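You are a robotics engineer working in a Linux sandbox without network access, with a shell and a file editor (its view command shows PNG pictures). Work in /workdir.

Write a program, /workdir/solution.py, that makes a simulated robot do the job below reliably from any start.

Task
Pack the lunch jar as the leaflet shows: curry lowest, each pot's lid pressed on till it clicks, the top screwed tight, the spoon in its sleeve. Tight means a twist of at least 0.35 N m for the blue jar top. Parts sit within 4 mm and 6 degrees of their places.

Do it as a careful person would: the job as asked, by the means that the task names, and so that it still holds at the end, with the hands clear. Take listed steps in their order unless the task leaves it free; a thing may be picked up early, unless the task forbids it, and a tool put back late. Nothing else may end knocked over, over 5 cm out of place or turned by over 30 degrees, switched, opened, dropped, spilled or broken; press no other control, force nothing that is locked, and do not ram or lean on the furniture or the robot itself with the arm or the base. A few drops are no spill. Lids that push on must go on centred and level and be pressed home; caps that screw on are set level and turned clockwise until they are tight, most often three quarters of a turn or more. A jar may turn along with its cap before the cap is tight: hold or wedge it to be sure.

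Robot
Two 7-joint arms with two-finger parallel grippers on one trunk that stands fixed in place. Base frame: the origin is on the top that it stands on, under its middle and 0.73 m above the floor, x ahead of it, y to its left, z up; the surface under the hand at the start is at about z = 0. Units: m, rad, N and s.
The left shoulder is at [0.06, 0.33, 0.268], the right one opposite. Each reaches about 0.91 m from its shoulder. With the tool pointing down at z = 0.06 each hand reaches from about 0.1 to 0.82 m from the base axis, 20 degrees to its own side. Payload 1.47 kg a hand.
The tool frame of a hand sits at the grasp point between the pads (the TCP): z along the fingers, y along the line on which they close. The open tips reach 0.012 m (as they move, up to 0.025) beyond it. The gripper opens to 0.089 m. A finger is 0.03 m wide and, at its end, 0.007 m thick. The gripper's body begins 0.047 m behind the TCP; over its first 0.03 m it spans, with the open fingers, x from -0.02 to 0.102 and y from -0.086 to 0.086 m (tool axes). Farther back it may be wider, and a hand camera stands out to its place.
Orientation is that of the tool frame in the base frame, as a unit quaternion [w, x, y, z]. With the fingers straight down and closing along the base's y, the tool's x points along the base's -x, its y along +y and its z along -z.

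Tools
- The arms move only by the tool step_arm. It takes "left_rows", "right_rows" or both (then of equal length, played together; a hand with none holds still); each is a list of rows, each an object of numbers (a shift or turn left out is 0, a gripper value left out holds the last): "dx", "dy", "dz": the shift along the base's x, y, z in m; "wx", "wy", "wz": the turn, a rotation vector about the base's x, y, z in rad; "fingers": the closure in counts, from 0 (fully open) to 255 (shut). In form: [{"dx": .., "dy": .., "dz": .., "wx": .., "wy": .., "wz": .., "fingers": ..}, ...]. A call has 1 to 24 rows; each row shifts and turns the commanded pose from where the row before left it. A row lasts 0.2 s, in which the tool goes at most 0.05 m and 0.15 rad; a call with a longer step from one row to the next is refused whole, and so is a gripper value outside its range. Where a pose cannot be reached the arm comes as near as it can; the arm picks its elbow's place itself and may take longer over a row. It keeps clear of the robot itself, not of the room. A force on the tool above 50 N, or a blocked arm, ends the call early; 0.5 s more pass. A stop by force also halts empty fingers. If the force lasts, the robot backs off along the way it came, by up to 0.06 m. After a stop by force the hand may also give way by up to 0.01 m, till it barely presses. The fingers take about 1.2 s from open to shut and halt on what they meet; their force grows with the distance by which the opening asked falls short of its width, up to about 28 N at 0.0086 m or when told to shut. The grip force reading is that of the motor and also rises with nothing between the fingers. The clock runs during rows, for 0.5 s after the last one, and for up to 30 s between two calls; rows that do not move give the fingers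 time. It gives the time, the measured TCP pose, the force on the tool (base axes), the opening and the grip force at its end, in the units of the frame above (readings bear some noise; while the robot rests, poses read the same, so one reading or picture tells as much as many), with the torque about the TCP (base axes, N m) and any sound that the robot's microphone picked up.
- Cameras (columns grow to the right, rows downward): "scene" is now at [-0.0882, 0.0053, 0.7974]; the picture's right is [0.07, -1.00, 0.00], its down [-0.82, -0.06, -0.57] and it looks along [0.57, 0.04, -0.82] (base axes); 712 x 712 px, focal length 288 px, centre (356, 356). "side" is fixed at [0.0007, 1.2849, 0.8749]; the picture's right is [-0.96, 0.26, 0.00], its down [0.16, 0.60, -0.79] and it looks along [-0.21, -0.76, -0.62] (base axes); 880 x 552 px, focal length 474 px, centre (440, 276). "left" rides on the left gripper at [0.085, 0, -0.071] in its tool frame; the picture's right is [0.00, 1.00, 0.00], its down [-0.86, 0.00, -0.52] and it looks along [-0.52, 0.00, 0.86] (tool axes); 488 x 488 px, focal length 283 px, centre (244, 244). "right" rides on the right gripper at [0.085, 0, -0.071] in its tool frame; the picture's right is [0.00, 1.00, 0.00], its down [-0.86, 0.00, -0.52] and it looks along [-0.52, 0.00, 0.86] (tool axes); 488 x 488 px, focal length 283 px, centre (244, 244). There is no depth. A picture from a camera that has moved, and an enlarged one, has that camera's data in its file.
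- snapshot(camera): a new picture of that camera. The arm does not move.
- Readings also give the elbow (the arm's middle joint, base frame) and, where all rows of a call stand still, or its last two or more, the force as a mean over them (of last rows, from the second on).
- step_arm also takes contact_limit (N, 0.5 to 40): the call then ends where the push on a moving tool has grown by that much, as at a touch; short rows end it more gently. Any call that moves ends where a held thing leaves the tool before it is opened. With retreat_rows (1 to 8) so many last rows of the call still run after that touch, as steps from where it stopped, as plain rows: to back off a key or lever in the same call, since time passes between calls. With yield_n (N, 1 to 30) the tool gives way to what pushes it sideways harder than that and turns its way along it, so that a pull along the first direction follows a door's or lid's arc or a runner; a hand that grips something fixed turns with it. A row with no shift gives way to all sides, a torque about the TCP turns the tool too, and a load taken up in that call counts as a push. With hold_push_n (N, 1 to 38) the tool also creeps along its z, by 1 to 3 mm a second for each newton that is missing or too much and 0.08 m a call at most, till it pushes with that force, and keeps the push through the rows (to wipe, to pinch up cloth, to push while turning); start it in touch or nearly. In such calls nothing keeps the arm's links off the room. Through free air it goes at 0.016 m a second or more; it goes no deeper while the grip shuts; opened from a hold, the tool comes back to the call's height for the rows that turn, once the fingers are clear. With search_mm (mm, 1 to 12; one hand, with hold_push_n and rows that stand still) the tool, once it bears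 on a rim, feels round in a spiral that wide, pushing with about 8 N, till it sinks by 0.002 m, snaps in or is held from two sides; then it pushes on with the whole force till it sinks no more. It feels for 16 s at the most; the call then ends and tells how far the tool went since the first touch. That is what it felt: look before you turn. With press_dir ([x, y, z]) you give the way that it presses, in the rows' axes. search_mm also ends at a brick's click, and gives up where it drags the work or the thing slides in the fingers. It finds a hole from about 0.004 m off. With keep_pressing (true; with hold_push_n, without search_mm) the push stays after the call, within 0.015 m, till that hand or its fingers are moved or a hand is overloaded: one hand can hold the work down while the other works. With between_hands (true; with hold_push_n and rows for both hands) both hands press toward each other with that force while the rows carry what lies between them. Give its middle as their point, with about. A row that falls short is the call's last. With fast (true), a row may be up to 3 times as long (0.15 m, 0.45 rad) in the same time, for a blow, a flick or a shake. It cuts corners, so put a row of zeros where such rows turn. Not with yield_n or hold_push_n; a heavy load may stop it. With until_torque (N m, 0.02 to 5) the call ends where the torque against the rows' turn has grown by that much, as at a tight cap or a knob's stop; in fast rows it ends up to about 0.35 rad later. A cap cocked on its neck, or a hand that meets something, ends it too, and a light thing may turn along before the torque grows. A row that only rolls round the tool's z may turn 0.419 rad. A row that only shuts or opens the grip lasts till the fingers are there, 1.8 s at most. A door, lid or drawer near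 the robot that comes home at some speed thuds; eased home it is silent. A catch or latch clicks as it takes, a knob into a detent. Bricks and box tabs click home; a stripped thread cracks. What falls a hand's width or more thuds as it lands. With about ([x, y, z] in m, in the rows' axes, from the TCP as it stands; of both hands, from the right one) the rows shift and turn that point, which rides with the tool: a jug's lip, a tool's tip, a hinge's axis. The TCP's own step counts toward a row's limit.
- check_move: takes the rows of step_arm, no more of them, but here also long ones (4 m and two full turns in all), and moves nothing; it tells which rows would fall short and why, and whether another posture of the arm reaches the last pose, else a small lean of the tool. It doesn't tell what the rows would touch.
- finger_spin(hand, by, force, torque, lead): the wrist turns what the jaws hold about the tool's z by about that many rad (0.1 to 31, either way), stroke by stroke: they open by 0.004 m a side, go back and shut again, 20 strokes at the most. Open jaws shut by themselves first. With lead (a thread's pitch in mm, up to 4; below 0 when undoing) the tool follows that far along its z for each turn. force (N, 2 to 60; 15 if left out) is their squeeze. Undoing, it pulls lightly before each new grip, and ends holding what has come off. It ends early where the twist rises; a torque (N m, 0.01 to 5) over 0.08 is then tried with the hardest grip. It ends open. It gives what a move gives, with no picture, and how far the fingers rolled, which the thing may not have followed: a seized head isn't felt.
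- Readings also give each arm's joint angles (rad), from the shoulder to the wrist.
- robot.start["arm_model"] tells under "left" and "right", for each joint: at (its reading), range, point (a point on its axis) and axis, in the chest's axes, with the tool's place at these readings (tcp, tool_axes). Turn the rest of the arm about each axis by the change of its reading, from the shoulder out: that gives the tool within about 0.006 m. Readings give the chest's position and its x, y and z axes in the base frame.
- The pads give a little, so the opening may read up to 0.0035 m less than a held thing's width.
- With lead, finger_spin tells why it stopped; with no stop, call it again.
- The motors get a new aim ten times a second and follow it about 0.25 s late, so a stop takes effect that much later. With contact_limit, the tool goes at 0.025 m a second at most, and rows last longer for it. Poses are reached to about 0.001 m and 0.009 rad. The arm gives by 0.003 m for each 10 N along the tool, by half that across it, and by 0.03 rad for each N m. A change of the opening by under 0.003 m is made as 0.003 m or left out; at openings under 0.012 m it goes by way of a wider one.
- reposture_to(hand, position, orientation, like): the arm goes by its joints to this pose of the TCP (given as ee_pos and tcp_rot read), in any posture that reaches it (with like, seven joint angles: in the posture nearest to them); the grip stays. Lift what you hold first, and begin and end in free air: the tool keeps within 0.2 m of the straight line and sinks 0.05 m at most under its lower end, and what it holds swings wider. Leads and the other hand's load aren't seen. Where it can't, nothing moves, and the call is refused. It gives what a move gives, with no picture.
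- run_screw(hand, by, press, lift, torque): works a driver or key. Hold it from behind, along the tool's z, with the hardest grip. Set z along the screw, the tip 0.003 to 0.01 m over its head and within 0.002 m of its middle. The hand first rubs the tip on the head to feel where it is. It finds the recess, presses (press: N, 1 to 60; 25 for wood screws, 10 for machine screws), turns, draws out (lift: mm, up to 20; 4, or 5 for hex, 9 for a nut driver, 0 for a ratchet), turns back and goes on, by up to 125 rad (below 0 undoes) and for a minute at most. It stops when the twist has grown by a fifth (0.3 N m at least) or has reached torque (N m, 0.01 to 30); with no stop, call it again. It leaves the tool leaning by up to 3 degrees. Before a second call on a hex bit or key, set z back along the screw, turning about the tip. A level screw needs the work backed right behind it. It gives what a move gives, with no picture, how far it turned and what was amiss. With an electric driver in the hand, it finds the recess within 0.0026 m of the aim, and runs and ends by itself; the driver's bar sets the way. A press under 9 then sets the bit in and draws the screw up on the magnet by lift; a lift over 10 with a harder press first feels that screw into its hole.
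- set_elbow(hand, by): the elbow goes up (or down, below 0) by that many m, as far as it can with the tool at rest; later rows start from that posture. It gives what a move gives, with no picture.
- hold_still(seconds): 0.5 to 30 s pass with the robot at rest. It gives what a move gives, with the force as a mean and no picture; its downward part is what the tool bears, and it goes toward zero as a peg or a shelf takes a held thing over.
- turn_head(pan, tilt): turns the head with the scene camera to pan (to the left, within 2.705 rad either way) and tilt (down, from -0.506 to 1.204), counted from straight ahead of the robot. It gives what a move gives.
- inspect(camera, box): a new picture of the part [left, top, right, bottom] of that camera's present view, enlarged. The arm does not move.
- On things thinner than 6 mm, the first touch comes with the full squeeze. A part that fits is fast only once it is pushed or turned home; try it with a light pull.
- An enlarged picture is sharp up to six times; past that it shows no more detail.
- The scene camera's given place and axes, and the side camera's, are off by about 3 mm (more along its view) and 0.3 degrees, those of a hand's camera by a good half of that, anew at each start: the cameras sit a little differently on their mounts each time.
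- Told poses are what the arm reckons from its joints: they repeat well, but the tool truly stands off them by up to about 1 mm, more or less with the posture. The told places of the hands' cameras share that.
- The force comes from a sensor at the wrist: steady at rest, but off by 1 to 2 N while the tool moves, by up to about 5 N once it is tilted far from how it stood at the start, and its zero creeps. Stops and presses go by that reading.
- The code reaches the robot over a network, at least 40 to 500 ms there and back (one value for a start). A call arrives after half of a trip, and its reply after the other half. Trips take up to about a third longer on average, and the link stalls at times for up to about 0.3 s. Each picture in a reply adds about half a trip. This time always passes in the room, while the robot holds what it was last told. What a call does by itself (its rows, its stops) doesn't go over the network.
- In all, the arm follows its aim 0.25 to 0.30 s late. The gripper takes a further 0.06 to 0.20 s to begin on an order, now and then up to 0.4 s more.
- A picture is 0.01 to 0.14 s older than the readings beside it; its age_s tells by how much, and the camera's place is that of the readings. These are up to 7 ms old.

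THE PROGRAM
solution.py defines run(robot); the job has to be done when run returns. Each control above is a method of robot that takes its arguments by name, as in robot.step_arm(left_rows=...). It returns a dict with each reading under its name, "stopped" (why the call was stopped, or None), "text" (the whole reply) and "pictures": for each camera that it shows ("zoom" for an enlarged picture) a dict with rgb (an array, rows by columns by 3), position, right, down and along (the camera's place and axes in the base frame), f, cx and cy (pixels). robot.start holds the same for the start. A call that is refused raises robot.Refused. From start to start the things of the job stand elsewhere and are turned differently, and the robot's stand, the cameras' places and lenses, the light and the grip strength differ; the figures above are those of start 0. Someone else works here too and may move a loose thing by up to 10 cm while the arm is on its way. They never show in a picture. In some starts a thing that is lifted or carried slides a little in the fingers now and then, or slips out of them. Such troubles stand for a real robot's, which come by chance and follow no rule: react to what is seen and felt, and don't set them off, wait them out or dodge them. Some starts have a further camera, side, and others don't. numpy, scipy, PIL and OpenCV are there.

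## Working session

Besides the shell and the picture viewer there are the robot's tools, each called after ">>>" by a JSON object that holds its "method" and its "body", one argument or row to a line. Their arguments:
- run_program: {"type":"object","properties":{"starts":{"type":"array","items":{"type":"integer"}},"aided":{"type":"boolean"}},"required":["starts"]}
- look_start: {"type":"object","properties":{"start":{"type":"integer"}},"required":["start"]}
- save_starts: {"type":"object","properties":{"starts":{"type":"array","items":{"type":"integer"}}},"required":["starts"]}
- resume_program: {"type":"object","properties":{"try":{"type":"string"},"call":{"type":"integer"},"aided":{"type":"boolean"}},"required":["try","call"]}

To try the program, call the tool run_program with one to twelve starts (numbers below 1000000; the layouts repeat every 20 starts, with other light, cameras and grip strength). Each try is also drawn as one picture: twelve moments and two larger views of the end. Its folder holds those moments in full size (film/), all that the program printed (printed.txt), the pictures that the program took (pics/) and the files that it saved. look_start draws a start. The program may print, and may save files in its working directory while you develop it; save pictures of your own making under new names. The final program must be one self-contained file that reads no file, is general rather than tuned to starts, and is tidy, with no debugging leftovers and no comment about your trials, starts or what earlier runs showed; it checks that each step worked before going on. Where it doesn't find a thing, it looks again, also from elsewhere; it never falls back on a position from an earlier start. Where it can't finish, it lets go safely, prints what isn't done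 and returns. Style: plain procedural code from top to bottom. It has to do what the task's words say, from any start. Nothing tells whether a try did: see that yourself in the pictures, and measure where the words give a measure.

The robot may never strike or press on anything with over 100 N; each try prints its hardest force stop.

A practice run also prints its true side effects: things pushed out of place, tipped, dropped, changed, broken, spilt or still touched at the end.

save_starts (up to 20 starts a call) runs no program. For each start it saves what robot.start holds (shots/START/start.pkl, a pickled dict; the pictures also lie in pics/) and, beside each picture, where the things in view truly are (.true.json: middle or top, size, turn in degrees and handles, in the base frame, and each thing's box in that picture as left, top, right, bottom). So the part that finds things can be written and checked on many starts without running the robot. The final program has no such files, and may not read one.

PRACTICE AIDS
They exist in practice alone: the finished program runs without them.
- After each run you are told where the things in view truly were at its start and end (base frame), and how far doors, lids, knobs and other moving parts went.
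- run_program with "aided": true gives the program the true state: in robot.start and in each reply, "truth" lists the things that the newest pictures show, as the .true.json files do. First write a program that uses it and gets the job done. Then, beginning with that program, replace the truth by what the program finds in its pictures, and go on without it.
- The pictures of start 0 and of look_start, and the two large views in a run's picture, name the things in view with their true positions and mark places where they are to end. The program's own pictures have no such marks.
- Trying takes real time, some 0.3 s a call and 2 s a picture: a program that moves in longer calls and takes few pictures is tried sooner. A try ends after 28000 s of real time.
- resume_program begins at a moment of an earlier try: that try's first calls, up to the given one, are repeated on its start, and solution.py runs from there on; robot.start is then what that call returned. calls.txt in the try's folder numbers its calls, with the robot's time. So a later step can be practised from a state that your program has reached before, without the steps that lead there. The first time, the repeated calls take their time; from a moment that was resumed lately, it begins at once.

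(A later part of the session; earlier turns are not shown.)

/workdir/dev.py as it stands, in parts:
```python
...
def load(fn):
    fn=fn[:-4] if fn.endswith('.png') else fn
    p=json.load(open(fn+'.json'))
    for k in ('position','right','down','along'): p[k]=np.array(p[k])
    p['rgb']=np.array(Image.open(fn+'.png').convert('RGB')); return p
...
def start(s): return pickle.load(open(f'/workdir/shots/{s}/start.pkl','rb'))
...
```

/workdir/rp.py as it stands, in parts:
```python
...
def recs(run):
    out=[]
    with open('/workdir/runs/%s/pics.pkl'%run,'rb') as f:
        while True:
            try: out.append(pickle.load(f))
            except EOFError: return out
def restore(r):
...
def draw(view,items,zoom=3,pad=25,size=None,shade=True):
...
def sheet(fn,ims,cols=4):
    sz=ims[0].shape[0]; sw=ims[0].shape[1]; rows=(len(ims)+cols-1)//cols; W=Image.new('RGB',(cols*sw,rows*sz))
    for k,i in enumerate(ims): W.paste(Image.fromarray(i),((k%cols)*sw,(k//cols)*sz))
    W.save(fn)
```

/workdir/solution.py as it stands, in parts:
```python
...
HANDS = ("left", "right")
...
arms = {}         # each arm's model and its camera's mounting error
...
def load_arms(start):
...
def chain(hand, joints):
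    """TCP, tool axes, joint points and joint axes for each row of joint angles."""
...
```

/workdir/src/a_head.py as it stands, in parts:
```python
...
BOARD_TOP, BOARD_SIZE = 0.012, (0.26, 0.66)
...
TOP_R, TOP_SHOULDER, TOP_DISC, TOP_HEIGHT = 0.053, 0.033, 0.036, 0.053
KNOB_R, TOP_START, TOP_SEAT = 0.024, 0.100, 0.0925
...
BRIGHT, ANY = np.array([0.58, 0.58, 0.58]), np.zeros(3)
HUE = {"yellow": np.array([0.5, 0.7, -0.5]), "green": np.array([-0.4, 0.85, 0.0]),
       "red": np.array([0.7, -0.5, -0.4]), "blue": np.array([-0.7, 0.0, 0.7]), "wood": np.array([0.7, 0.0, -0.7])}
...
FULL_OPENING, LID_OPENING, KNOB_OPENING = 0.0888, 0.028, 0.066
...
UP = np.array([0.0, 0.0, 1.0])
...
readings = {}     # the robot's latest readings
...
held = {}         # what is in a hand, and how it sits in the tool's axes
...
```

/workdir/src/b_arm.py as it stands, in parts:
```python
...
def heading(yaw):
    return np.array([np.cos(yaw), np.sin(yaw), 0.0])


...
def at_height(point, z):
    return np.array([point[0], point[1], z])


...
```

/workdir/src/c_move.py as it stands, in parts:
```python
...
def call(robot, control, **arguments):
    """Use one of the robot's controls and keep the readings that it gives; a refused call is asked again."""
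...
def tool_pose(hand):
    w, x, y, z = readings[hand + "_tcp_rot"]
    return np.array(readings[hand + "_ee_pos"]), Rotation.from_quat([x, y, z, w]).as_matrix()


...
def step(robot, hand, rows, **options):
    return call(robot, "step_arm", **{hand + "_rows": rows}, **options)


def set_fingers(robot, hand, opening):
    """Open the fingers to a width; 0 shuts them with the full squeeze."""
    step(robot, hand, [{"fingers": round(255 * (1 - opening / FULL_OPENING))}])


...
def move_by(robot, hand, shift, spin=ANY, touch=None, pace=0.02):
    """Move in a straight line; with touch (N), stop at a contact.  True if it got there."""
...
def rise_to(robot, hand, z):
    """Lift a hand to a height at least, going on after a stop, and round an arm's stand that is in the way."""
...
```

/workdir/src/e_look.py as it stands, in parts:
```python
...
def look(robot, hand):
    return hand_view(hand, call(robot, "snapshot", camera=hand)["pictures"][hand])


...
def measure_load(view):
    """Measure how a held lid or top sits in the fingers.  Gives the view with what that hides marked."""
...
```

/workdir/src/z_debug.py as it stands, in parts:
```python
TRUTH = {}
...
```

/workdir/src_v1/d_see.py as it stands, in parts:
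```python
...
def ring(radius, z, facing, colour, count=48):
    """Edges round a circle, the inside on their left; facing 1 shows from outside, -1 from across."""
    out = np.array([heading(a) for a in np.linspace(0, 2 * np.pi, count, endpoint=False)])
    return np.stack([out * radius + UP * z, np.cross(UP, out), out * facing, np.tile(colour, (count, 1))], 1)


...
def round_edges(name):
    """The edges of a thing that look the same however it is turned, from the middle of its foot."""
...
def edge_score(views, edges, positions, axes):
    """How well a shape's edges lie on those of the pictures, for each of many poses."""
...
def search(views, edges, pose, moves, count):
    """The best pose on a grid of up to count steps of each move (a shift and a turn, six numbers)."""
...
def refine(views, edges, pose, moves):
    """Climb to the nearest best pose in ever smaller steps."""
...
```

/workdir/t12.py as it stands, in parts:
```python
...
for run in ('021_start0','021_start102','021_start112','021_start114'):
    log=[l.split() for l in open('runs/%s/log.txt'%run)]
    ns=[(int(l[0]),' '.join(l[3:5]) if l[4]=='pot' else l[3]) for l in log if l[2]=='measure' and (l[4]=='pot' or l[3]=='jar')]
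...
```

```bash
cd /workdir && grep -v "found\|plan" runs/024_start114/log.txt | sed -n '/green lid/,$p' | cut -c1-180 | grep -v "measure\|load" | head -50; echo; grep -v "found" runs/024_start112/log.txt | grep -A8 -B3 "TROUBLE" | cut -c1-200
```

```text
88 148s weight 0.34
96 160s    step_arm ['stopped in row 16 (left hand): the force on the tool changed by as much as was a'] [0.416, 0.1221, 0.0691] [-0.7, 0.3, 1.2] 0.014
96 160s lid short 0.0016
105 172s    step_arm ['stopped in row 12 (left hand): the force on the tool changed by as much as was a'] [0.4166, 0.1214, 0.0662] [0.0, 0.1, 1.1] 0.0281
106 175s    step_arm ['heard: snap'] [0.4185, 0.1205, 0.0648] [-1.6, 1.7, 23.6] 0.0248
117 190s    step_arm ['stopped in row 2 (left hand): the held thing left the tool; the commanded pose i'] [0.417, 0.1213, 0.0992] [0.0, 0.1, 0.3] 0.0
117 190s TROUBLE the green lid slipped from the fingers
133 217s weight 3.15
142 232s    step_arm ['stopped in row 10 (left hand): the force on the tool changed by as much as was a'] [0.2651, -0.0003, 0.1208] [-0.2, 0.1, -2.2] 0.014
142 232s pot short 0.0026 [ 0.2651 -0.0003  0.1208]
155 252s weight 0.73
163 268s    step_arm ['stopped in row 16 (left hand): the force on the tool changed by as much as was a'] [0.2347, -0.1452, 0.0592] [-0.1, 0.0, 0.7] 0.014
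163 268s lid short 0.0015
173 283s    step_arm ['heard: snap'] [0.2356, -0.1475, 0.0548] [-1.1, 1.1, 19.8] 0.0288
185 299s weight 1.99
194 311s    step_arm ['stopped in row 9 (left hand): the force on the tool changed by as much as was as'] [0.2656, -0.0012, 0.1516] [-0.1, -0.4, -1.9] 0.014
194 311s pot short 0.0031 [ 0.2656 -0.0012  0.1516]
216 344s    step_arm ['stopped in row 10 (right hand): the force on the tool changed by as much as was '] [0.265, 0.0021, 0.174] [-0.6, 0.2, -3.8] 0.0472
216 344s top short -0.0009 [0.265  0.0021 0.174 ]
227 364s stroke [0.2643 0.0017 0.1717] 0.06 [-7.0, 1.3, 8.6] 94
233 376s stroke [0.2638 0.0018 0.1711] -0.03 [-6.1, 1.7, 5.2] 94
239 388s stroke [0.264  0.0018 0.1715] 0.02 [-5.6, 2.0, 5.7] 94
245 400s stroke [0.264  0.0026 0.1714] 0.0 [-5.5, 3.3, 6.3] 94
251 412s stroke [0.2636 0.002  0.1716] 0.06 [-5.7, 2.2, 6.9] 94
257 424s stroke [0.2638 0.0021 0.1718] 0.09 [-4.4, 3.1, 6.6] 94
263 436s stroke [0.264  0.0021 0.1708] 0.09 [-3.5, 2.4, 6.0] 94
269 447s    step_arm ['stopped in row 8 (right hand): the torque grew by the amount asked; the commande'] [0.2653, -0.0005, 0.1719] [-0.1, -1.1, 0.4] 0.0476
269 447s stroke [ 0.2653 -0.0005  0.1719] -0.16 [-0.1, -1.1, 0.4] 50
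274 454s TROUBLE the top did not get tight
287 476s    step_arm ['stopped in row 2 (left hand): the torque grew by the amount asked; the commanded'] [0.2695, 0.008, 0.1728] [-0.1, 0.3, 0.4] 0.048
287 476s stroke [0.2695 0.008  0.1728] -0.27 [-0.1, 0.3, 0.4] 1
293 485s    step_arm ['stopped in row 2 (left hand): the torque grew by the amount asked; the commanded'] [0.27, 0.0082, 0.1735] [0.1, -0.5, 0.3] 0.048
293 485s stroke [0.27   0.0082 0.1735] -0.23 [0.1, -0.5, 0.3] 1
299 494s    step_arm ['stopped in row 2 (left hand): the torque grew by the amount asked; the commanded'] [0.2694, 0.0075, 0.1734] [0.0, -0.1, 0.4] 0.048
299 494s stroke [0.2694 0.0075 0.1734] -0.27 [0.0, -0.1, 0.4] 1
305 503s    step_arm ['stopped in row 2 (left hand): the torque grew by the amount asked; the commanded'] [0.2696, 0.0086, 0.1743] [-0.6, 0.3, 0.6] 0.0476
305 503s stroke [0.2696 0.0086 0.1743] -0.28 [-0.6, 0.3, 0.6] 1
311 512s    step_arm ['stopped in row 2 (left hand): the torque grew by the amount asked; the commanded'] [0.2698, 0.0084, 0.175] [0.1, -0.2, 0.1] 0.0476
311 512s stroke [0.2698 0.0084 0.175 ] -0.2 [0.1, -0.2, 0.1] 1
317 521s    step_arm ['stopped in row 2 (left hand): the torque grew by the amount asked; the commanded'] [0.2692, 0.0078, 0.1748] [-0.5, 0.5, 0.5] 0.0476
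317 521s stroke [0.2692 0.0078 0.1748] -0.27 [-0.5, 0.5, 0.5] 0
323 530s    step_arm ['stopped in row 2 (left hand): the torque grew by the amount asked; the commanded'] [0.2694, 0.0083, 0.1755] [-0.5, 0.7, 0.3] 0.0476
323 530s stroke [0.2694 0.0083 0.1755] -0.23 [-0.5, 0.7, 0.3] 1
329 540s    step_arm ['stopped in row 2 (left hand): the torque grew by the amount asked; the commanded'] [0.2696, 0.0085, 0.1753] [-0.2, 0.2, 0.5] 0.0472
329 540s stroke [0.2696 0.0085 0.1753] -0.25 [-0.2, 0.2, 0.5] 2
334 547s TROUBLE the top did not get tight
344 561s TROUBLE the top is not where it was

78 142s measure green lid [0.3686 0.2926 0.012 ] yaw 66.6 tilt 0.8 score 1.22 moved [ 6.4 -0.2  0. ] | err [-0.4  0.6 -0. ] true yaw 67 tilt 0
80 146s measure green lid [0.3684 0.2924 0.0123] yaw 67.0 tilt 0.5 score 1.19 moved [-0.1 -0.1  0.3] | err [-0.5  0.4  0.3] true yaw 67 tilt 0
84 155s    step_arm ['stopped in row 2 (left hand): the held thing left the tool; the commanded pose i'] [0.3678, 0.2926, 0.0719] [-0.3, 0.1, -0.1] 0.0
84 155s TROUBLE the green lid slipped from the fingers
90 163s plan to lift the green lid left 0.7 [ 0.12 -0.14  0.    2.84 -0.    0.44 -1.85] tilt 0
93 173s measure green lid [0.3675 0.2929 0.012 ] yaw 67.5 tilt 0.3 score 1.20 moved [6.4 0.3 0. ] | err [-0.5  0.8 -0. ] true yaw 67 tilt 0
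95 177s measure green lid [0.3675 0.2931 0.0121] yaw 67.3 tilt 0.5 score 1.16 moved [0.  0.2 0.1] | err [-0.4  1.   0.1] true yaw 67 tilt 0
100 187s weight 0.59
101 187s load green lid 1.00 [-0.6  0.4 29.9] tilt [0.6 0.2] w 0.0139 | err [0.4 1.3 0.3] true yaw 68 tilt 0
101 187s plan to place the green lid left 0.1 [ 0.51 -0.12  0.    2.7   0.02  0.56 -1.6 ] tilt 1
104 191s load green lid 0.83 [-0.8  0.5 29.8] tilt [0.6 0.2] w 0.0139 | err [-0.3  0.7  0.6] true yaw 60 tilt 0
104 191s measure green pot [0.362  0.1639 0.012 ] yaw 0.0 tilt 0.0 score 0.88 moved [6.9 0.5 0. ] | err [-0.   0.9  0. ] true yaw -13 tilt 0
--
210 384s load top 0.72 [-1.3 -0.1 61. ] tilt [ 3.4 -0.1] w 0.0476 | err [-0.6  1.3 -0.1] true yaw -90 tilt 3
210 384s measure red lid [ 0.3707 -0.0092  0.1203] yaw -0.8 tilt 4.0 score 0.94 moved [0.2 1.4 0.3] | err [-1.2  1.3  0.3] true yaw 179 tilt 0
210 384s measure jar [ 0.3686 -0.0069  0.012 ] yaw 0.0 tilt 0.0 score 0.33 moved [-1.8  3.2  0. ] | err [-2.4  4.2  0. ] true yaw 179 tilt 0
210 384s TROUBLE the jar is not where it was
213 386s plan to place the top right 0.2 [ 0.79 -0.06  0.    2.29  0.06  0.87 -0.82] tilt 3
215 390s load top 0.71 [-1.4  0.  60.9] tilt [3.9 0.2] w 0.0476 | err [-0.8  2.5 -0.2] true yaw -120 tilt 3
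215 390s measure red lid [ 0.3708 -0.0108  0.1221] yaw -1.6 tilt 4.4 score 0.99 moved [ 6.4 -0.2  1.8] | err [-0.8  0.6  2.1] true yaw 179 tilt 0
215 390s measure jar [ 0.3699 -0.0064  0.012 ] yaw 0.0 tilt 0.0 score 0.36 moved [-0.6  5.4  0. ] | err [-1.1  4.7  0. ] true yaw 179 tilt 0
215 390s TROUBLE the jar is not where it was
218 392s plan to place the top right 0.1 [ 0.8  -0.08  0.    2.32  0.02  0.84 -0.26] tilt 4
220 396s load top 0.86 [-1.2 -0.2 62.2] tilt [ 0.9 -0.4] w 0.0473 | err [-0.6  0.8 -0.5] true yaw -153 tilt 3
220 396s measure red lid [ 0.3711 -0.0099  0.1211] yaw -1.6 tilt 3.0 score 0.97 moved [ 6.7  1.2 -1. ] | err [-0.6  1.1  1.1] true yaw 179 tilt 0
220 396s measure jar [ 0.3717 -0.0064  0.012 ] yaw 0.0 tilt 0.0 score 0.31 moved [1.  4.5 0. ] | err [0.7 4.7 0. ] true yaw 179 tilt 0
220 396s TROUBLE the jar is not where it was
```

```bash
cd /workdir && sed -n '/^def run/,$p' runs/010_start0/solution.py; sed -n '/^def run/,$p' runs/009_start0/solution.py | tail -25; tail -30 runs/009_start0/printed.txt | cut -c1-200; sed -n 205,232p runs/024_start114/calls.txt; grep "plan to turn" runs/024*/log.txt
```

```text
def run(robot):
    note(robot.start); h='right'
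    grip(robot,h,0.062)
    note(robot.step_arm(right_rows=[dict(wz=0.4)]*12)); rep(h,'back')
    grip(robot,h,0)
    for i in range(24):
        note(robot.step_arm(right_rows=[dict(wz=-0.1)]*2,hold_push_n=5,until_torque=0.6)); print(i,S['right_ee_pos'],S['right_wrist_force'],S['right_torque'],S['stopped'],end=''); tr(robot,'top','lunch jar')
        if S['stopped'] or (i>3 and S['right_torque'][2]>0.6): break
    grip(robot,h,0.07)
    mv(robot,h,[0,0,0.06],2)
def run(robot):
    note(robot.start); h='right'
    grip(robot,h,0.062)
    note(robot.step_arm(right_rows=[dict(wz=0.4)]*12)); rep(h,'back')
    grip(robot,h,0)
    for i in range(24):
        note(robot.step_arm(right_rows=[dict(wz=-0.1)]*2,hold_push_n=5,until_torque=0.5)); print(i,S['right_ee_pos'],S['right_wrist_force'],S['right_torque'],S['stopped'],end=''); tr(robot,'top','lunch jar')
        if S['stopped'] or (i>3 and S['right_torque'][2]>0.6): break
    grip(robot,h,0.07)
    mv(robot,h,[0,0,0.06],2)
back 161.7 [0.2649, -0.0008, 0.1683] F [0.1, 0.1, 0.2] T [0.0, 0.03, 0.0] w 0.0624 0.1 []
0 [0.2653, -0.0007, 0.1696] [-1.6, -2.1, 5.3] [-0.02, 0.01, 0.09] None    [('nch jar', [0.265, -0.008, 0.064], -91.0, 0), ('jar top', [0.265, -0.001, 0.136], -112.0, 0)]
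1 [0.2653, -0.0007, 0.1694] [-0.9, -0.9, 3.1] [0.01, -0.03, 0.08] None    [('nch jar', [0.265, -0.008, 0.064], -91.0, 0), ('jar top', [0.265, -0.001, 0.135], -123.0, 0)]
2 [0.2653, -0.0007, 0.1693] [-1.4, -2.2, 5.4] [-0.05, -0.02, 0.08] None    [('nch jar', [0.265, -0.008, 0.064], -91.0, 0), ('jar top', [0.265, -0.001, 0.135], -135.0, 0)]
3 [0.2654, -0.0008, 0.1691] [-1.5, -2.1, 5.8] [-0.07, -0.03, 0.09] None    [('nch jar', [0.265, -0.008, 0.064], -91.0, 0), ('jar top', [0.265, -0.001, 0.135], -146.0, 0)]
4 [0.2653, -0.0008, 0.169] [-1.5, -1.9, 5.5] [-0.02, 0.02, 0.08] None    [('nch jar', [0.265, -0.008, 0.064], -91.0, 0), ('jar top', [0.265, -0.001, 0.135], -158.0, 0)]
5 [0.2653, -0.0007, 0.1689] [-1.4, -2.2, 5.3] [0.02, -0.03, 0.08] None    [('nch jar', [0.265, -0.008, 0.064], -91.0, 0), ('jar top', [0.265, -0.001, 0.135], -169.0, 0)]
6 [0.2653, -0.0007, 0.1687] [-0.8, -1.9, 5.4] [-0.02, 0.01, 0.08] None    [('nch jar', [0.265, -0.008, 0.064], -91.0, 0), ('jar top', [0.265, -0.001, 0.135], 180.0, 0)]
7 [0.2653, -0.0006, 0.1686] [-1.7, -1.6, 5.3] [0.01, 0.0, 0.08] None    [('nch jar', [0.265, -0.008, 0.064], -91.0, 0), ('jar top', [0.265, -0.001, 0.135], 168.0, 0)]
8 [0.265, -0.0007, 0.1683] [-1.2, 0.8, 4.6] [-0.03, 0.01, 0.08] None    [('nch jar', [0.265, -0.008, 0.064], -91.0, 0), ('jar top', [0.265, -0.001, 0.135], 157.0, 0)]
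9 [0.265, -0.0006, 0.1681] [-1.6, -1.6, 5.6] [-0.03, -0.03, 0.07] None    [('nch jar', [0.265, -0.008, 0.064], -91.0, 0), ('jar top', [0.266, -0.001, 0.134], 145.0, 0)]
10 [0.265, -0.0006, 0.168] [-1.0, 0.8, 4.1] [-0.06, -0.04, 0.08] None    [('nch jar', [0.265, -0.008, 0.064], -91.0, 0), ('jar top', [0.266, -0.001, 0.134], 134.0, 0)]
11 [0.265, -0.0006, 0.1679] [-0.6, 0.8, 4.0] [-0.07, 0.03, 0.08] None    [('nch jar', [0.265, -0.008, 0.064], -91.0, 0), ('jar top', [0.266, -0.001, 0.134], 122.0, 0)]
12 [0.265, -0.0005, 0.1678] [-1.1, 0.7, 4.2] [-0.05, 0.02, 0.08] None    [('nch jar', [0.265, -0.008, 0.064], -91.0, 0), ('jar top', [0.266, -0.001, 0.134], 111.0, 0)]
13 [0.265, -0.0004, 0.1679] [-0.9, 0.7, 4.7] [-0.06, 0.0, 0.07] None    [('nch jar', [0.265, -0.008, 0.064], -91.0, 0), ('jar top', [0.266, -0.001, 0.134], 100.0, 0)]
14 [0.2651, -0.0004, 0.1678] [-1.1, 0.8, 4.6] [-0.06, 0.03, 0.07] None    [('nch jar', [0.265, -0.008, 0.064], -91.0, 0), ('jar top', [0.266, -0.001, 0.134], 88.0, 0)]
15 [0.2651, -0.0004, 0.1677] [-1.1, 0.7, 4.3] [-0.06, 0.01, 0.08] None    [('nch jar', [0.265, -0.008, 0.064], -91.0, 0), ('jar top', [0.266, -0.001, 0.134], 76.0, 0)]
16 [0.2652, -0.0003, 0.1675] [-1.5, -0.4, 6.1] [-0.07, 0.03, 0.07] None    [('nch jar', [0.266, -0.008, 0.064], -91.0, 0), ('jar top', [0.266, -0.001, 0.133], 65.0, 0)]
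17 [0.2652, -0.0003, 0.1674] [-1.7, -0.2, 6.2] [-0.1, 0.03, 0.08] None    [('nch jar', [0.266, -0.008, 0.064], -91.0, 0), ('jar top', [0.266, -0.001, 0.133], 53.0, 0)]
18 [0.2653, -0.0003, 0.1671] [-1.0, 0.9, 4.2] [-0.09, 0.07, 0.09] None    [('nch jar', [0.266, -0.008, 0.064], -91.0, 0), ('jar top', [0.266, -0.001, 0.133], 42.0, 0)]
19 [0.2653, -0.0003, 0.1669] [-1.2, 0.6, 4.3] [-0.06, 0.01, 0.09] None    [('nch jar', [0.266, -0.008, 0.064], -91.0, 0), ('jar top', [0.266, -0.001, 0.133], 31.0, 0)]
20 [0.2654, -0.0003, 0.1668] [-1.5, 0.7, 4.2] [-0.07, 0.0, 0.07] None    [('nch jar', [0.266, -0.008, 0.064], -91.0, 0), ('jar top', [0.266, -0.001, 0.133], 19.0, 0)]
21 [0.2655, -0.0003, 0.1667] [-1.3, 0.5, 4.5] [-0.04, 0.05, 0.08] None    [('nch jar', [0.266, -0.008, 0.064], -91.0, 0), ('jar top', [0.266, -0.001, 0.133], 8.0, 0)]
22 [0.2655, -0.0003, 0.1666] [-1.2, 0.7, 4.0] [-0.08, 0.05, 0.08] None    [('nch jar', [0.266, -0.008, 0.064], -91.0, 0), ('jar top', [0.266, -0.001, 0.133], -4.0, 0)]
23 [0.2656, -0.0004, 0.1663] [0.1, 0.7, 4.1] [-0.03, 0.08, 0.08] None    [('nch jar', [0.266, -0.008, 0.064], -91.0, 0), ('jar top', [0.266, -0.001, 0.133], -15.0, 0)]
205 327.8 s step_arm
206 329.8 s step_arm
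207 330.9 s step_arm
208 331.0 s snapshot
209 333.5 s step_arm
210 334.9 s reposture_to
211 335.1 s snapshot
212 336.8 s step_arm
213 338.8 s step_arm
214 339.0 s snapshot
215 341.3 s step_arm
216 343.9 s step_arm
217 345.2 s step_arm
218 346.6 s step_arm
219 348.1 s step_arm
220 352.1 s reposture_to
221 353.0 s step_arm
222 353.1 s snapshot
223 356.1 s step_arm
224 356.2 s snapshot
225 358.8 s step_arm
226 360.8 s step_arm
227 363.9 s step_arm
228 366.0 s step_arm
229 366.8 s step_arm
230 369.9 s step_arm
231 370.8 s step_arm
232 372.8 s step_arm
runs/024_start0/log.txt:210 358s plan to turn the top right 0.0 [ 1.02 -0.2   0.    2.42  0.    0.92 -0.55] tilt 0
runs/024_start0/log.txt:271 478s plan to turn the top left 0.4 [ 1.03 -0.21  0.    2.44 -0.    0.91 -0.54] tilt 0
runs/024_start0/log.txt:331 580s plan to turn the top right 0.4 [ 1.04 -0.21  0.    2.43  0.    0.92  1.56] tilt 0
runs/024_start114/log.txt:218 347s plan to turn the top right 0.0 [ 1.01 -0.2   0.    2.42 -0.    0.92 -0.56] tilt 0
runs/024_start114/log.txt:279 460s plan to turn the top left 0.4 [ 1.02 -0.21  0.    2.43 -0.    0.92 -0.55] tilt 0
runs/024_start114/log.txt:339 552s plan to turn the top right 0.4 [ 1.03 -0.21  0.    2.42 -0.    0.93  1.55] tilt 0
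```

```bash
cd /workdir && sed -n '/^def run/,$p' runs/008_start0/solution.py | tail -12; tail -12 runs/008_start0/printed.txt | cut -c1-250; python - <<'EOF'
from rp import *
load_arms(pickle.load(open('/workdir/shots/0/start.pkl','rb')))
for h in HANDS:
    print(arms[h]['range'][6], chain(h,np.array([[1.02,-.2,0,2.42,0,.92,0]]))[3][0,6])
EOF
```

```text
    go(robot,h,[*top,0.22],R); grip(robot,h,0.07)
    go(robot,h,[*top,0.1],R); go(robot,h,[*top,0.0725],R)
    grip(robot,h,0); rep(h,'grip')
    go(robot,h,[*top,0.22],R); rep(h,'lift')
    go(robot,h,[0.265,0,0.22],R); go(robot,h,[0.265,0,0.205],R);  save(robot.snapshot(camera=h),'top_over')
    mv(robot,h,[0,0,-0.06],2,contact_limit=3); rep(h,'touch'); tr(robot,'top','lunch jar')
    note(robot.step_arm(right_rows=[{}]*4,hold_push_n=5,yield_n=1)); rep(h,'seat'); tr(robot,'top','lunch jar')
    for i in range(12):
        note(robot.step_arm(right_rows=[dict(wz=-0.1)]*4,hold_push_n=5,until_torque=0.5)); rep(h,'turn%d'%i); tr(robot,'top','lunch jar')
        if S['stopped']: break
    grip(robot,h,0.07)
    mv(robot,h,[0,0,0.06],2)
turn9 152.5 [0.2649, -0.0006, 0.1706] F [0.7, 1.5, 0.5] T [-0.02, 0.04, 0.07] w 0.0477 27.7 []
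    lunch jar [0.265, -0.008, 0.064] -91.0 0 [0.012, 0.116]
    blue jar top [0.265, -0.001, 0.136] -54.0 0 [0.11, 0.163]
    lunch jar leaflet [0.567, 0.284, 0.133] -92.0 0 [0.0, 0.265]
turn10 154.5 [0.2649, -0.0008, 0.1703] F [0.4, 0.4, 0.6] T [0.04, -0.02, 0.04] w 0.0477 27.4 []
    lunch jar [0.265, -0.008, 0.064] -91.0 0 [0.012, 0.116]
    blue jar top [0.265, -0.001, 0.136] -77.0 0 [0.109, 0.162]
    lunch jar leaflet [0.567, 0.284, 0.133] -92.0 0 [0.0, 0.265]
turn11 156.6 [0.265, -0.0008, 0.1701] F [-0.2, 0.2, 0.5] T [0.01, -0.04, 0.05] w 0.0477 27.7 []
    lunch jar [0.265, -0.008, 0.064] -91.0 0 [0.012, 0.116]
    blue jar top [0.265, -0.001, 0.136] -100.0 0 [0.109, 0.162]
    lunch jar leaflet [0.567, 0.284, 0.133] -92.0 0 [0.0, 0.265]
[-3.0543  3.0543] [-0.0008  0.0013  1.    ]
[-3.0543  3.0543] [ 0.0008  0.0014 -1.    ]
```

```bash
cd /workdir && cat > p2.py <<'EOF'
def show(tag, r, h):
    print(tag, r[h+'_ee_pos'], r[h+'_wrist_force'], r[h+'_torque'], r[h+'_gripper_width'], r['time_s'], np.round(r[h+'_joint angles'],2), [l[:300] for l in r['text'].split('\n') if not l.startswith(('left','right','time','chest','head pan'))])
def tr(robot,h):
    look(robot,h); print([(t['name'], t['centre'], t['yaw'], t['tilt']) for t in TRUTH.values() if 'jar' in t['name'] and 'leaf' not in t['name']])
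def probe(robot):
    h='right'
    show('start', readings, h); tr(robot,h)
    move_by(robot,h,ANY,UP*2.2)
    show('spin', call(robot,'finger_spin',hand=h,by=16,force=25,lead=4,torque=0.08), h); tr(robot,h)
    set_fingers(robot,h,0); show('grip',readings,h)
    for i in range(8):
        show('t', step(robot,h,[{'wz':-0.04}]*2+[{}]*2,hold_push_n=12), h)
        if readings[h+'_torque'][2]>0.55: break
    tr(robot,h)
    set_fingers(robot,h,KNOB_OPENING); show('open',readings,h); tr(robot,h)
    rise_to(robot,h,0.25)
EOF
python probe.py 024_start0 217 p2.py
```

```text
state from picture 216
```

>>> {"method": "resume_program", "body": {
  "try": "024_start0",
  "call": 217,
  "aided": true
}}

```text
start 0: the program ran to its end; ended at 472 s after 17 calls; force stops 0; side effects: none; picture: runs/025_start0/film.png
truly, at the start (base frame, m): lunch jar middle [0.265, -0.007, 0.064], turned -90.0 degrees; yellow curry pot middle [0.235, 0.125, 0.032], turned -90.0 degrees; green rice pot middle [0.355, 0.134, 0.03], turned 89.0 degrees; red relish pot middle [0.235, -0.145, 0.025], turned -90.0 degrees; lunch spoon middle [0.365, -0.264, 0.076], turned -90.0 degrees; yellow pot lid middle [0.235, 0.25, 0.019], turned -90.0 degrees; green pot lid middle [0.371, 0.268, 0.019], turned 39.0 degrees; red pot lid middle [0.235, -0.268, 0.019], turned -90.0 degrees; blue jar top middle [0.379, -0.156, 0.039], turned 175.0 degrees; lunch jar leaflet middle [0.567, 0.284, 0.133], turned -92.0 degrees; hand mill leaflet middle [0.577, -0.22, 0.133], turned -90.0 degrees; beech board middle [0.3, 0.0, 0.021], turned -90.0 degrees
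truly, at the end (base frame, m): lunch jar middle [0.265, -0.006, 0.064], turned -91.0 degrees; yellow curry pot middle [0.265, 0.001, 0.04], turned -91.0 degrees; green rice pot middle [0.265, 0.002, 0.082], turned -2.0 degrees; red relish pot middle [0.265, -0.001, 0.117], turned -91.0 degrees; lunch spoon middle [0.365, -0.265, 0.076], turned -90.0 degrees; yellow pot lid middle [0.265, 0.001, 0.057], turned -91.0 degrees; green pot lid middle [0.265, 0.002, 0.097], turned -91.0 degrees; red pot lid middle [0.265, -0.001, 0.127], turned -91.0 degrees; blue jar top middle [0.265, 0.001, 0.133], turned 30.0 degrees; beech board middle [0.3, 0.0, 0.021], turned -90.0 degrees; hand mill leaflet middle [0.577, -0.22, 0.133], turned -90.0 degrees; lunch jar leaflet middle [0.567, 0.284, 0.133], turned -92.0 degrees
start [0.2643, -0.0001, 0.1714] [-0.1, -0.1, 0.3] [0.02, -0.01, 0.0] 0.0664 370.2 [ 0.91 -0.2   0.1   2.42  0.03  0.92  2.18] []
[('lunch jar', [0.265, -0.007, 0.064], -90.0, 0), ('blue jar top', [0.265, 0.0, 0.139], -155.0, 0)]
spin [0.2645, -0.0002, 0.1667] [-0.2, -0.2, 0.3] [0.04, -0.03, 0.0] 0.0708 451.7 [ 0.72 -0.2   0.29  2.43  0.07  0.91 -0.79] ['fingers rolled: 8.692', 'strokes: 8']
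[('lunch jar', [0.265, -0.007, 0.064], -90.0, 0), ('blue jar top', [0.265, 0.0, 0.133], 66.0, 0)]
grip [0.2645, -0.0002, 0.1667] [-0.2, -0.4, 0.3] [0.06, -0.05, 0.0] 0.0473 454.3 [ 0.72 -0.2   0.29  2.43  0.07  0.91 -0.79] []
t [0.2647, 0.0, 0.1666] [-3.5, -5.3, 11.1] [-0.06, 0.06, 0.07] 0.0473 456.0 [ 0.71 -0.2   0.3   2.43  0.07  0.91 -0.72] []
t [0.2647, 0.0002, 0.1666] [-3.7, -6.5, 13.3] [-0.08, 0.07, 0.06] 0.0473 457.7 [ 0.7  -0.2   0.3   2.43  0.07  0.91 -0.64] []
t [0.2646, 0.0005, 0.1667] [-2.6, -4.8, 10.6] [-0.03, 0.1, 0.07] 0.0473 459.3 [ 0.7  -0.2   0.31  2.43  0.07  0.91 -0.56] []
t [0.2647, 0.0005, 0.1667] [-3.5, -3.6, 12.4] [-0.12, 0.08, 0.09] 0.0473 460.9 [ 0.69 -0.2   0.32  2.43  0.08  0.91 -0.49] []
t [0.2647, 0.0006, 0.1666] [-3.1, -2.8, 10.1] [-0.08, 0.05, 0.08] 0.0473 462.6 [ 0.68 -0.2   0.33  2.43  0.08  0.91 -0.4 ] []
t [0.2647, 0.0007, 0.1666] [-3.2, -3.9, 12.3] [-0.11, 0.08, 0.08] 0.0473 464.2 [ 0.67 -0.2   0.34  2.43  0.08  0.91 -0.33] []
t [0.2648, 0.0007, 0.1665] [-2.3, -3.3, 10.2] [-0.06, 0.1, 0.08] 0.0473 465.9 [ 0.66 -0.2   0.34  2.43  0.08  0.91 -0.25] []
t [0.2648, 0.0008, 0.1665] [-3.9, -3.5, 12.4] [-0.13, 0.08, 0.07] 0.0473 467.5 [ 0.65 -0.2   0.35  2.42  0.09  0.91 -0.17] []
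[('lunch jar', [0.265, -0.006, 0.064], -91.0, 0), ('blue jar top', [0.265, 0.001, 0.133], 30.0, 0)]
open [0.2648, 0.0008, 0.1665] [-0.3, -0.3, 0.2] [0.05, -0.04, 0.0] 0.0668 470.0 [ 0.65 -0.2   0.35  2.43  0.09  0.91 -0.17] []
[('lunch jar', [0.265, -0.006, 0.064], -91.0, 0), ('blue jar top', [0.265, 0.001, 0.133], 30.0, 0)]
```

```bash
cd /workdir && cat > t13.py <<'EOF'
from rp import *
ims=[]
for run,ns in (('024_start112',(210,215)),('024_start0',(203,206)),('024_start114',(211,214))):
    for r in recs(run):
        if r['n'] in ns:
            v=restore(r); v=measure_load(v)
            t=TRUTH['lunch jar']; c=np.array(t['centre'])-0.007*heading(np.radians(t['yaw']))
            p={'position':at_height(c,BOARD_TOP),'axes':np.eye(3)}
            ims.append(draw(v,[(round_edges('jar')[::2],p)],size=600,shade=False))
sheet('/tmp/a.png',ims,3)
EOF
python t13.py
```

```text
load top 0.72 [-1.3 -0.1 61. ] tilt [ 3.4 -0.1] w 0.0476 | err [-0.6  1.3 -0.1] true yaw -90 tilt 3
load top 0.71 [-1.4  0.  60.9] tilt [3.9 0.2] w 0.0476 | err [-0.8  2.5 -0.2] true yaw -120 tilt 3
load top 0.89 [-2.2  0.5 61.9] tilt [ 0.6 -0.3] w 0.0481 | err [-0.7  0.2 -1.7] true yaw -155 tilt 1
load top 0.82 [-2.6  0.2 61.5] tilt [ 0.9 -0.1] w 0.0481 | err [-0.5 -0.1 -1.3] true yaw -155 tilt 0
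load top 0.85 [-2.   0.6 62.5] tilt [ 0.8 -0.2] w 0.0472 | err [ 1.1  0.7 -1.2] true yaw 145 tilt 1
load top 0.79 [-2.5  0.5 62.9] tilt [ 0.9 -0.1] w 0.0472 | err [ 0.4  0.1 -0.7] true yaw 145 tilt 1
```

View /tmp/a.png

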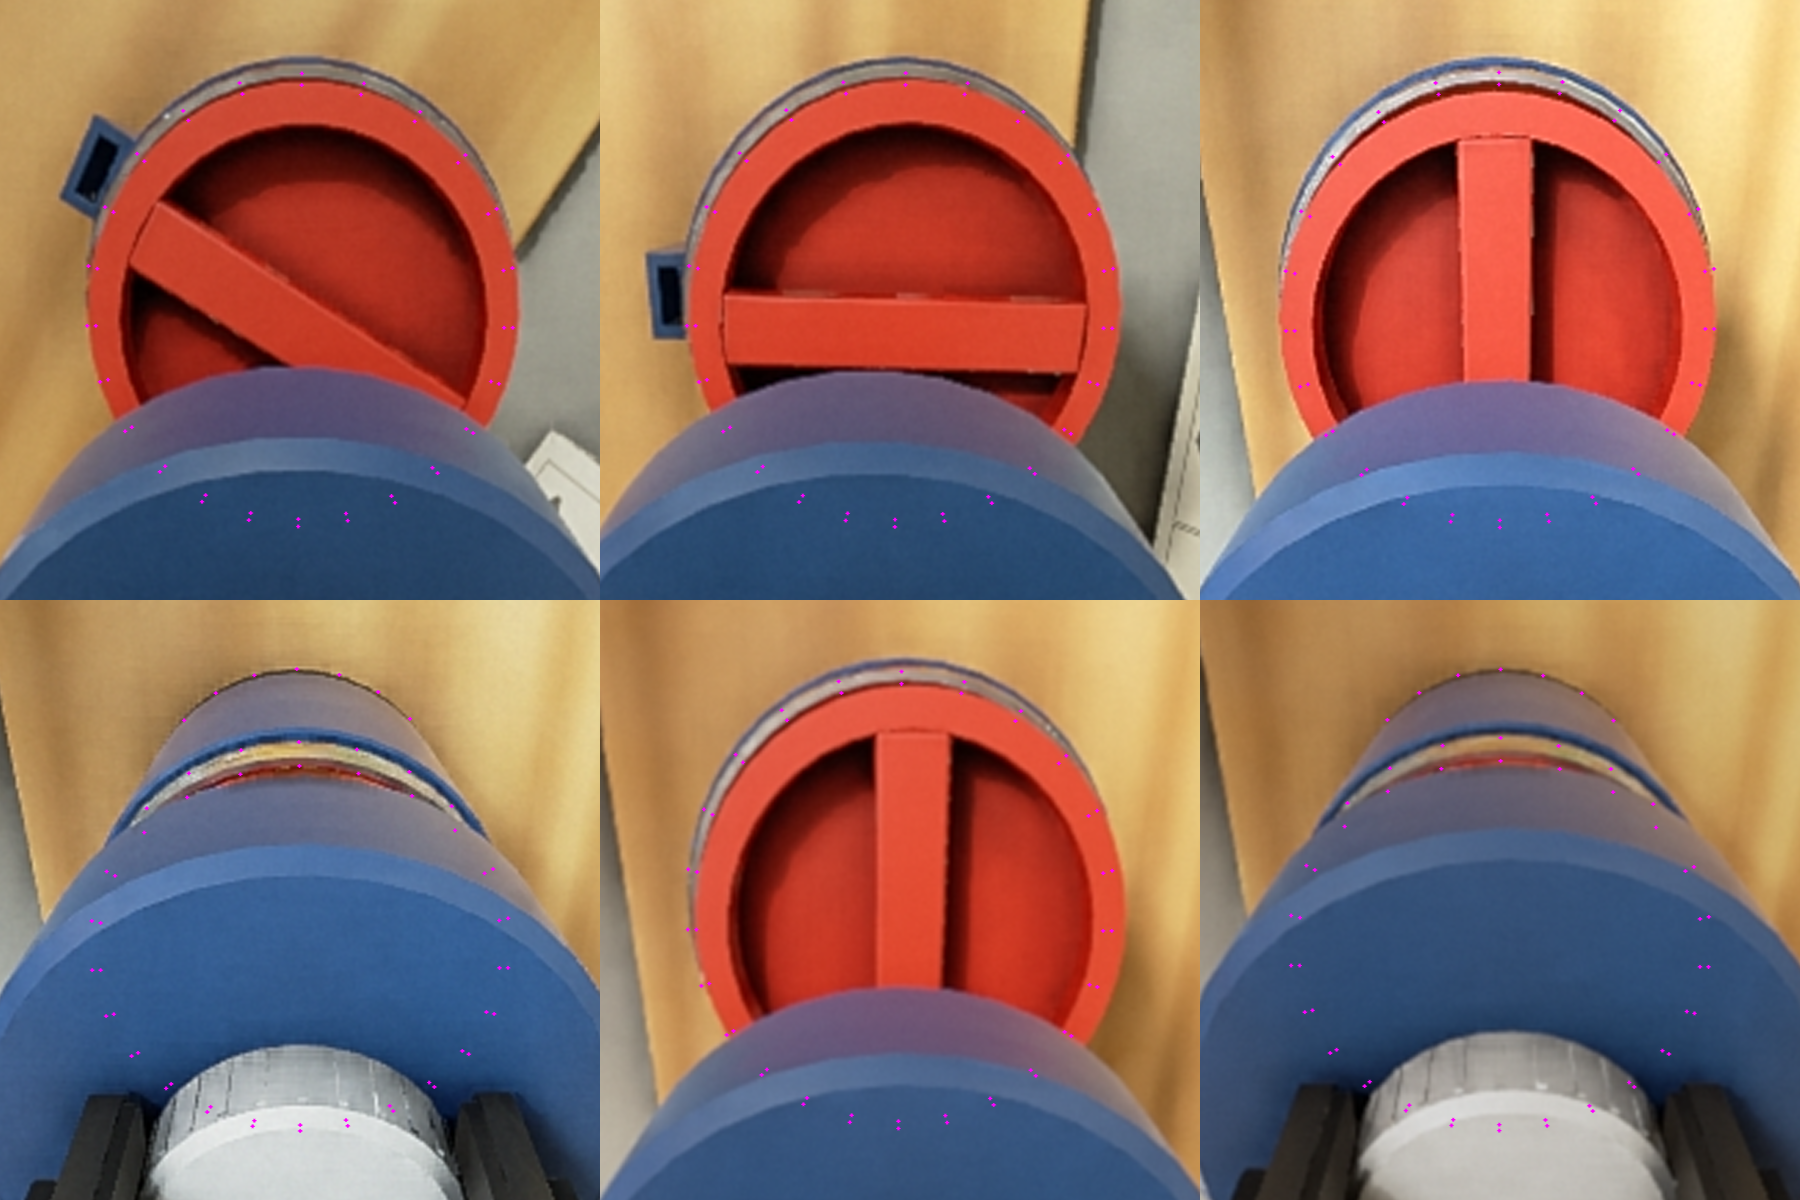

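```bash
cd /workdir && grep "load top" runs/024_start112/log.txt | cut -c1-150; cat > t14.py <<'EOF'
from rp import *
ims=[]
for r in recs('024_start112'):
    if r['held'].get('name')=='top' and r['camera']!='scene' and len(ims)<6:
        v=restore(r); print(r['n'],end=' '); measure_load(v); v=restore(r); measure_load(dict(v,seen=v['seen'].copy()))
        position,axes=tool_pose(held['hand'])
        p={'position':position+axes@held['position'],'axes':axes@held['axes']}
        ims.append(draw(v,[(round_edges('top'),p)],size=600,shade=True))
sheet('/tmp/a.png',ims,3)
EOF
python t14.py
```

```text
207 378s load top 0.78 [-1.6  0.  61.2] tilt [ 3.7 -0.2] w 0.0476 | err [-0.7  1.5 -0.1] true yaw -90 tilt 0
210 384s load top 0.72 [-1.3 -0.1 61. ] tilt [ 3.4 -0.1] w 0.0476 | err [-0.6  1.3 -0.1] true yaw -90 tilt 3
215 390s load top 0.71 [-1.4  0.  60.9] tilt [3.9 0.2] w 0.0476 | err [-0.8  2.5 -0.2] true yaw -120 tilt 3
220 396s load top 0.86 [-1.2 -0.2 62.2] tilt [ 0.9 -0.4] w 0.0473 | err [-0.6  0.8 -0.5] true yaw -153 tilt 3
207 load top 0.78 [-1.6  0.  61.2] tilt [ 3.7 -0.2] w 0.0476 | err [-0.7  1.5 -0.1] true yaw -90 tilt 0
load top 0.78 [-1.6  0.  61.2] tilt [ 3.7 -0.2] w 0.0476 | err [-0.7  1.5 -0.1] true yaw -90 tilt 0
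210 load top 0.72 [-1.3 -0.1 61. ] tilt [ 3.4 -0.1] w 0.0476 | err [-0.6  1.3 -0.1] true yaw -90 tilt 3
load top 0.72 [-1.3 -0.1 61. ] tilt [ 3.4 -0.1] w 0.0476 | err [-0.6  1.3 -0.1] true yaw -90 tilt 3
215 load top 0.71 [-1.4  0.  60.9] tilt [3.9 0.2] w 0.0476 | err [-0.8  2.5 -0.2] true yaw -120 tilt 3
load top 0.71 [-1.4  0.  60.9] tilt [3.9 0.2] w 0.0476 | err [-0.8  2.5 -0.2] true yaw -120 tilt 3
220 load top 0.86 [-1.2 -0.2 62.2] tilt [ 0.9 -0.4] w 0.0473 | err [-0.6  0.8 -0.5] true yaw -153 tilt 3
load top 0.86 [-1.2 -0.2 62.2] tilt [ 0.9 -0.4] w 0.0473 | err [-0.6  0.8 -0.5] true yaw -153 tilt 3
```

View /tmp/a.png

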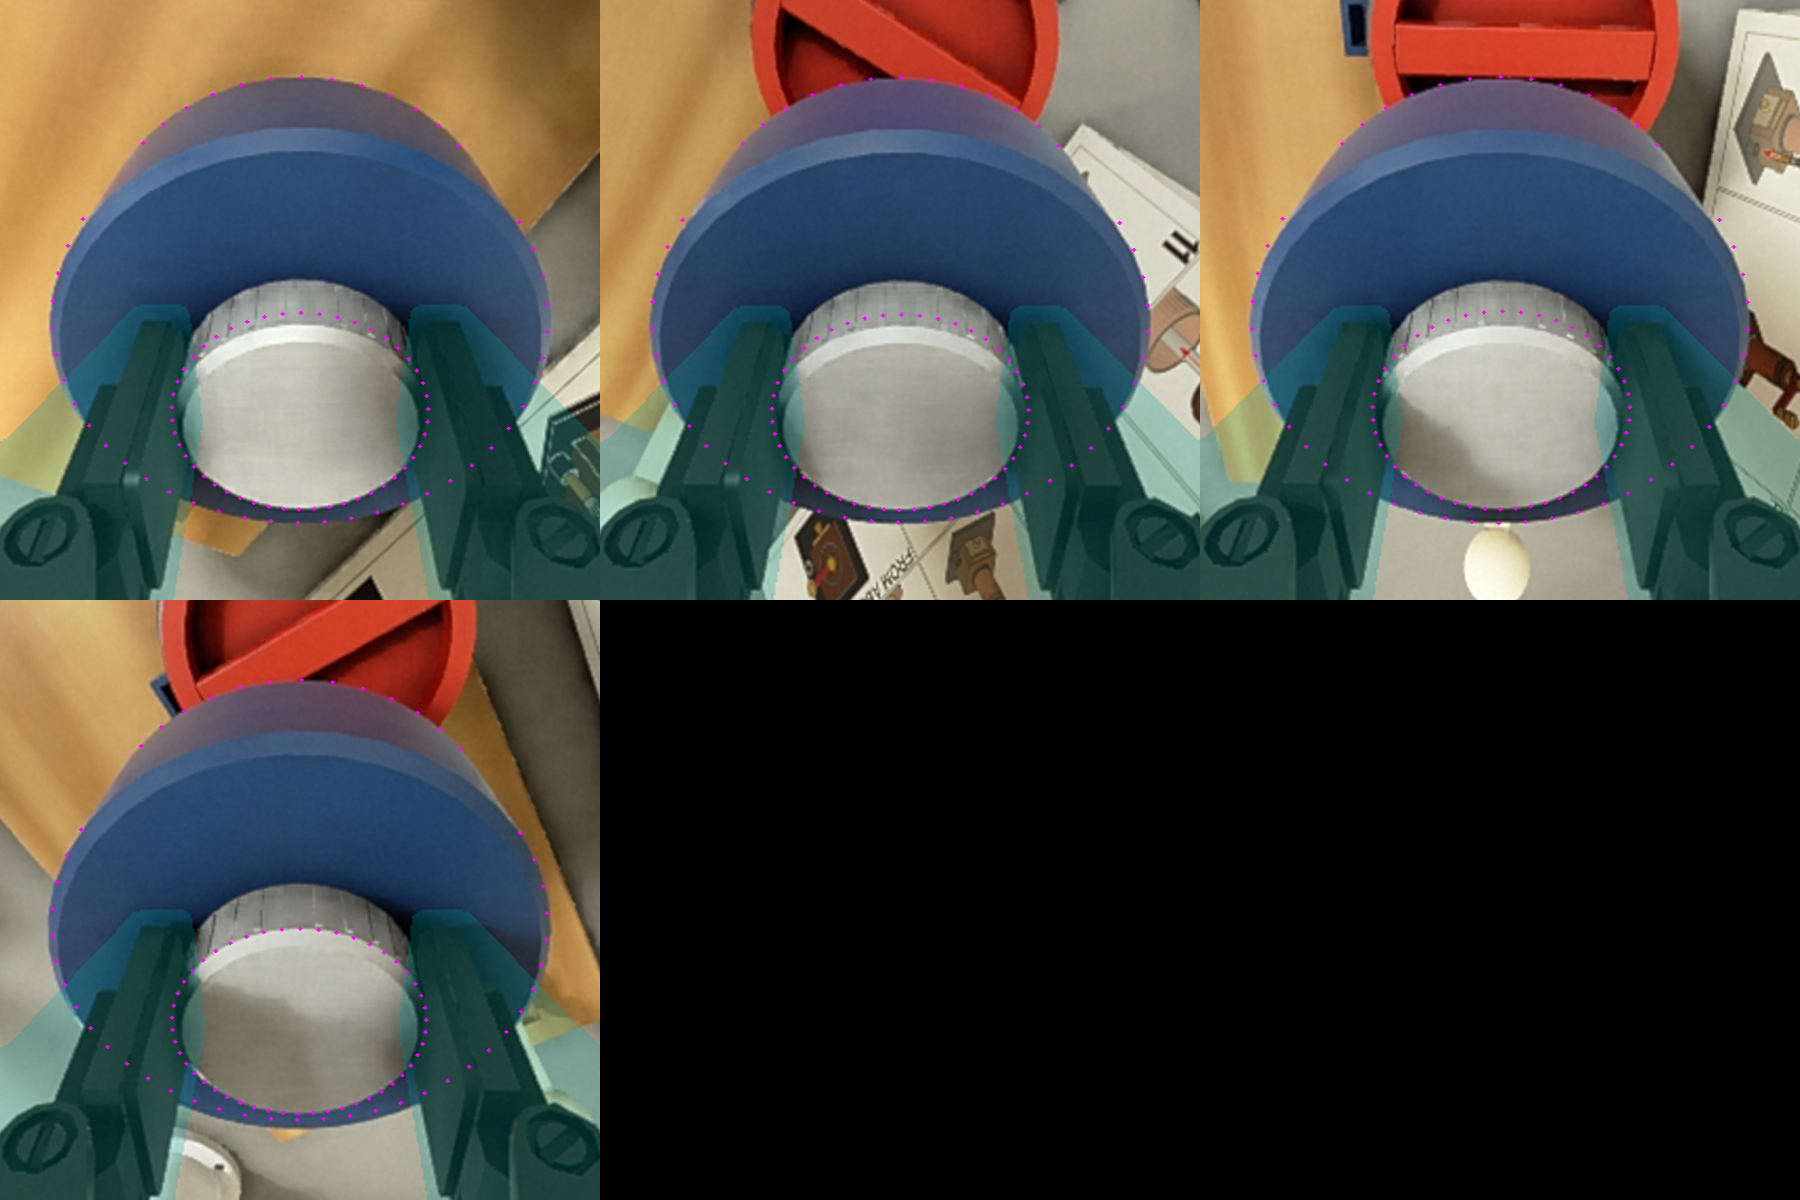

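```bash
cd /workdir && cat > t15.py <<'EOF'
from rp import *
def dbg(*a): pass
items=[]
for run in ('024_start0','024_start112','024_start114'):
    log=[l.split() for l in open('runs/%s/log.txt'%run)]
    ns={int(l[0]) for l in log if l[2] in('measure','load') and l[3]=='top'}
    for r in recs(run):
        if r['n'] in ns and r['n']<230:
            v=restore(r); t=TRUTH['blue jar top']
            if t['tilt']>1: continue
            items.append((v,{'position':np.array(t['centre'])-UP*.027,'axes':np.eye(3)},r['n'],bool(r['held'])))
print(len(items))
hue=HUE['blue']
base=np.concatenate([ring(TOP_R,TOP_SHOULDER,-1,hue),ring(TOP_R,0,1,hue),ring(KNOB_R,.036,1,BRIGHT)])
poses=[]
for v,p,n,h in items:
    q=search([v],base,p,[.0005*X,.0005*Y,.0005*Z],4); q=refine([v],base,q,[.0005*X,.0005*Y,.0005*Z]); poses.append(q); print(n,h,'%.2f'%q['score'],((q['position']-p['position'])*1e3).round(1))
def sc(e): return np.array([edge_score([v],e,q['position'][None],q['axes'])[0] for (v,*_),q in zip(items,poses)])
for label,rs,zs,f,c in (('knob near',np.arange(.021,.0255,.0005),np.arange(.049,.0545,.0005),1,BRIGHT),('knob near dark',np.arange(.021,.0255,.0005),np.arange(.049,.0545,.0005),1,-BRIGHT),('knob far',np.arange(.021,.0255,.0005),np.arange(.049,.0545,.0005),-1,BRIGHT),('shoulder near',[.053],np.arange(.030,.037,.0005),1,BRIGHT),('disc',np.arange(.048,.053,.0005),[.036],0,-BRIGHT),('knob foot',[.0235,.024,.0245],np.arange(.034,.038,.0005),1,BRIGHT)):
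    res=sorted([(sc(ring(r,z,f,c)).mean(),r,z) for r in rs for z in zs])[::-1][:4]
    print(label,np.round(res,4).tolist(), sc(ring(*res[0][1:],f,c)).round(1))
EOF
python t15.py
```

```text
Traceback (most recent call last):
  File "/workdir/t15.py", line 6, in <module>
    ns={int(l[0]) for l in log if l[2] in('measure','load') and l[3]=='top'}
                                  ~^^^
IndexError: list index out of range
```

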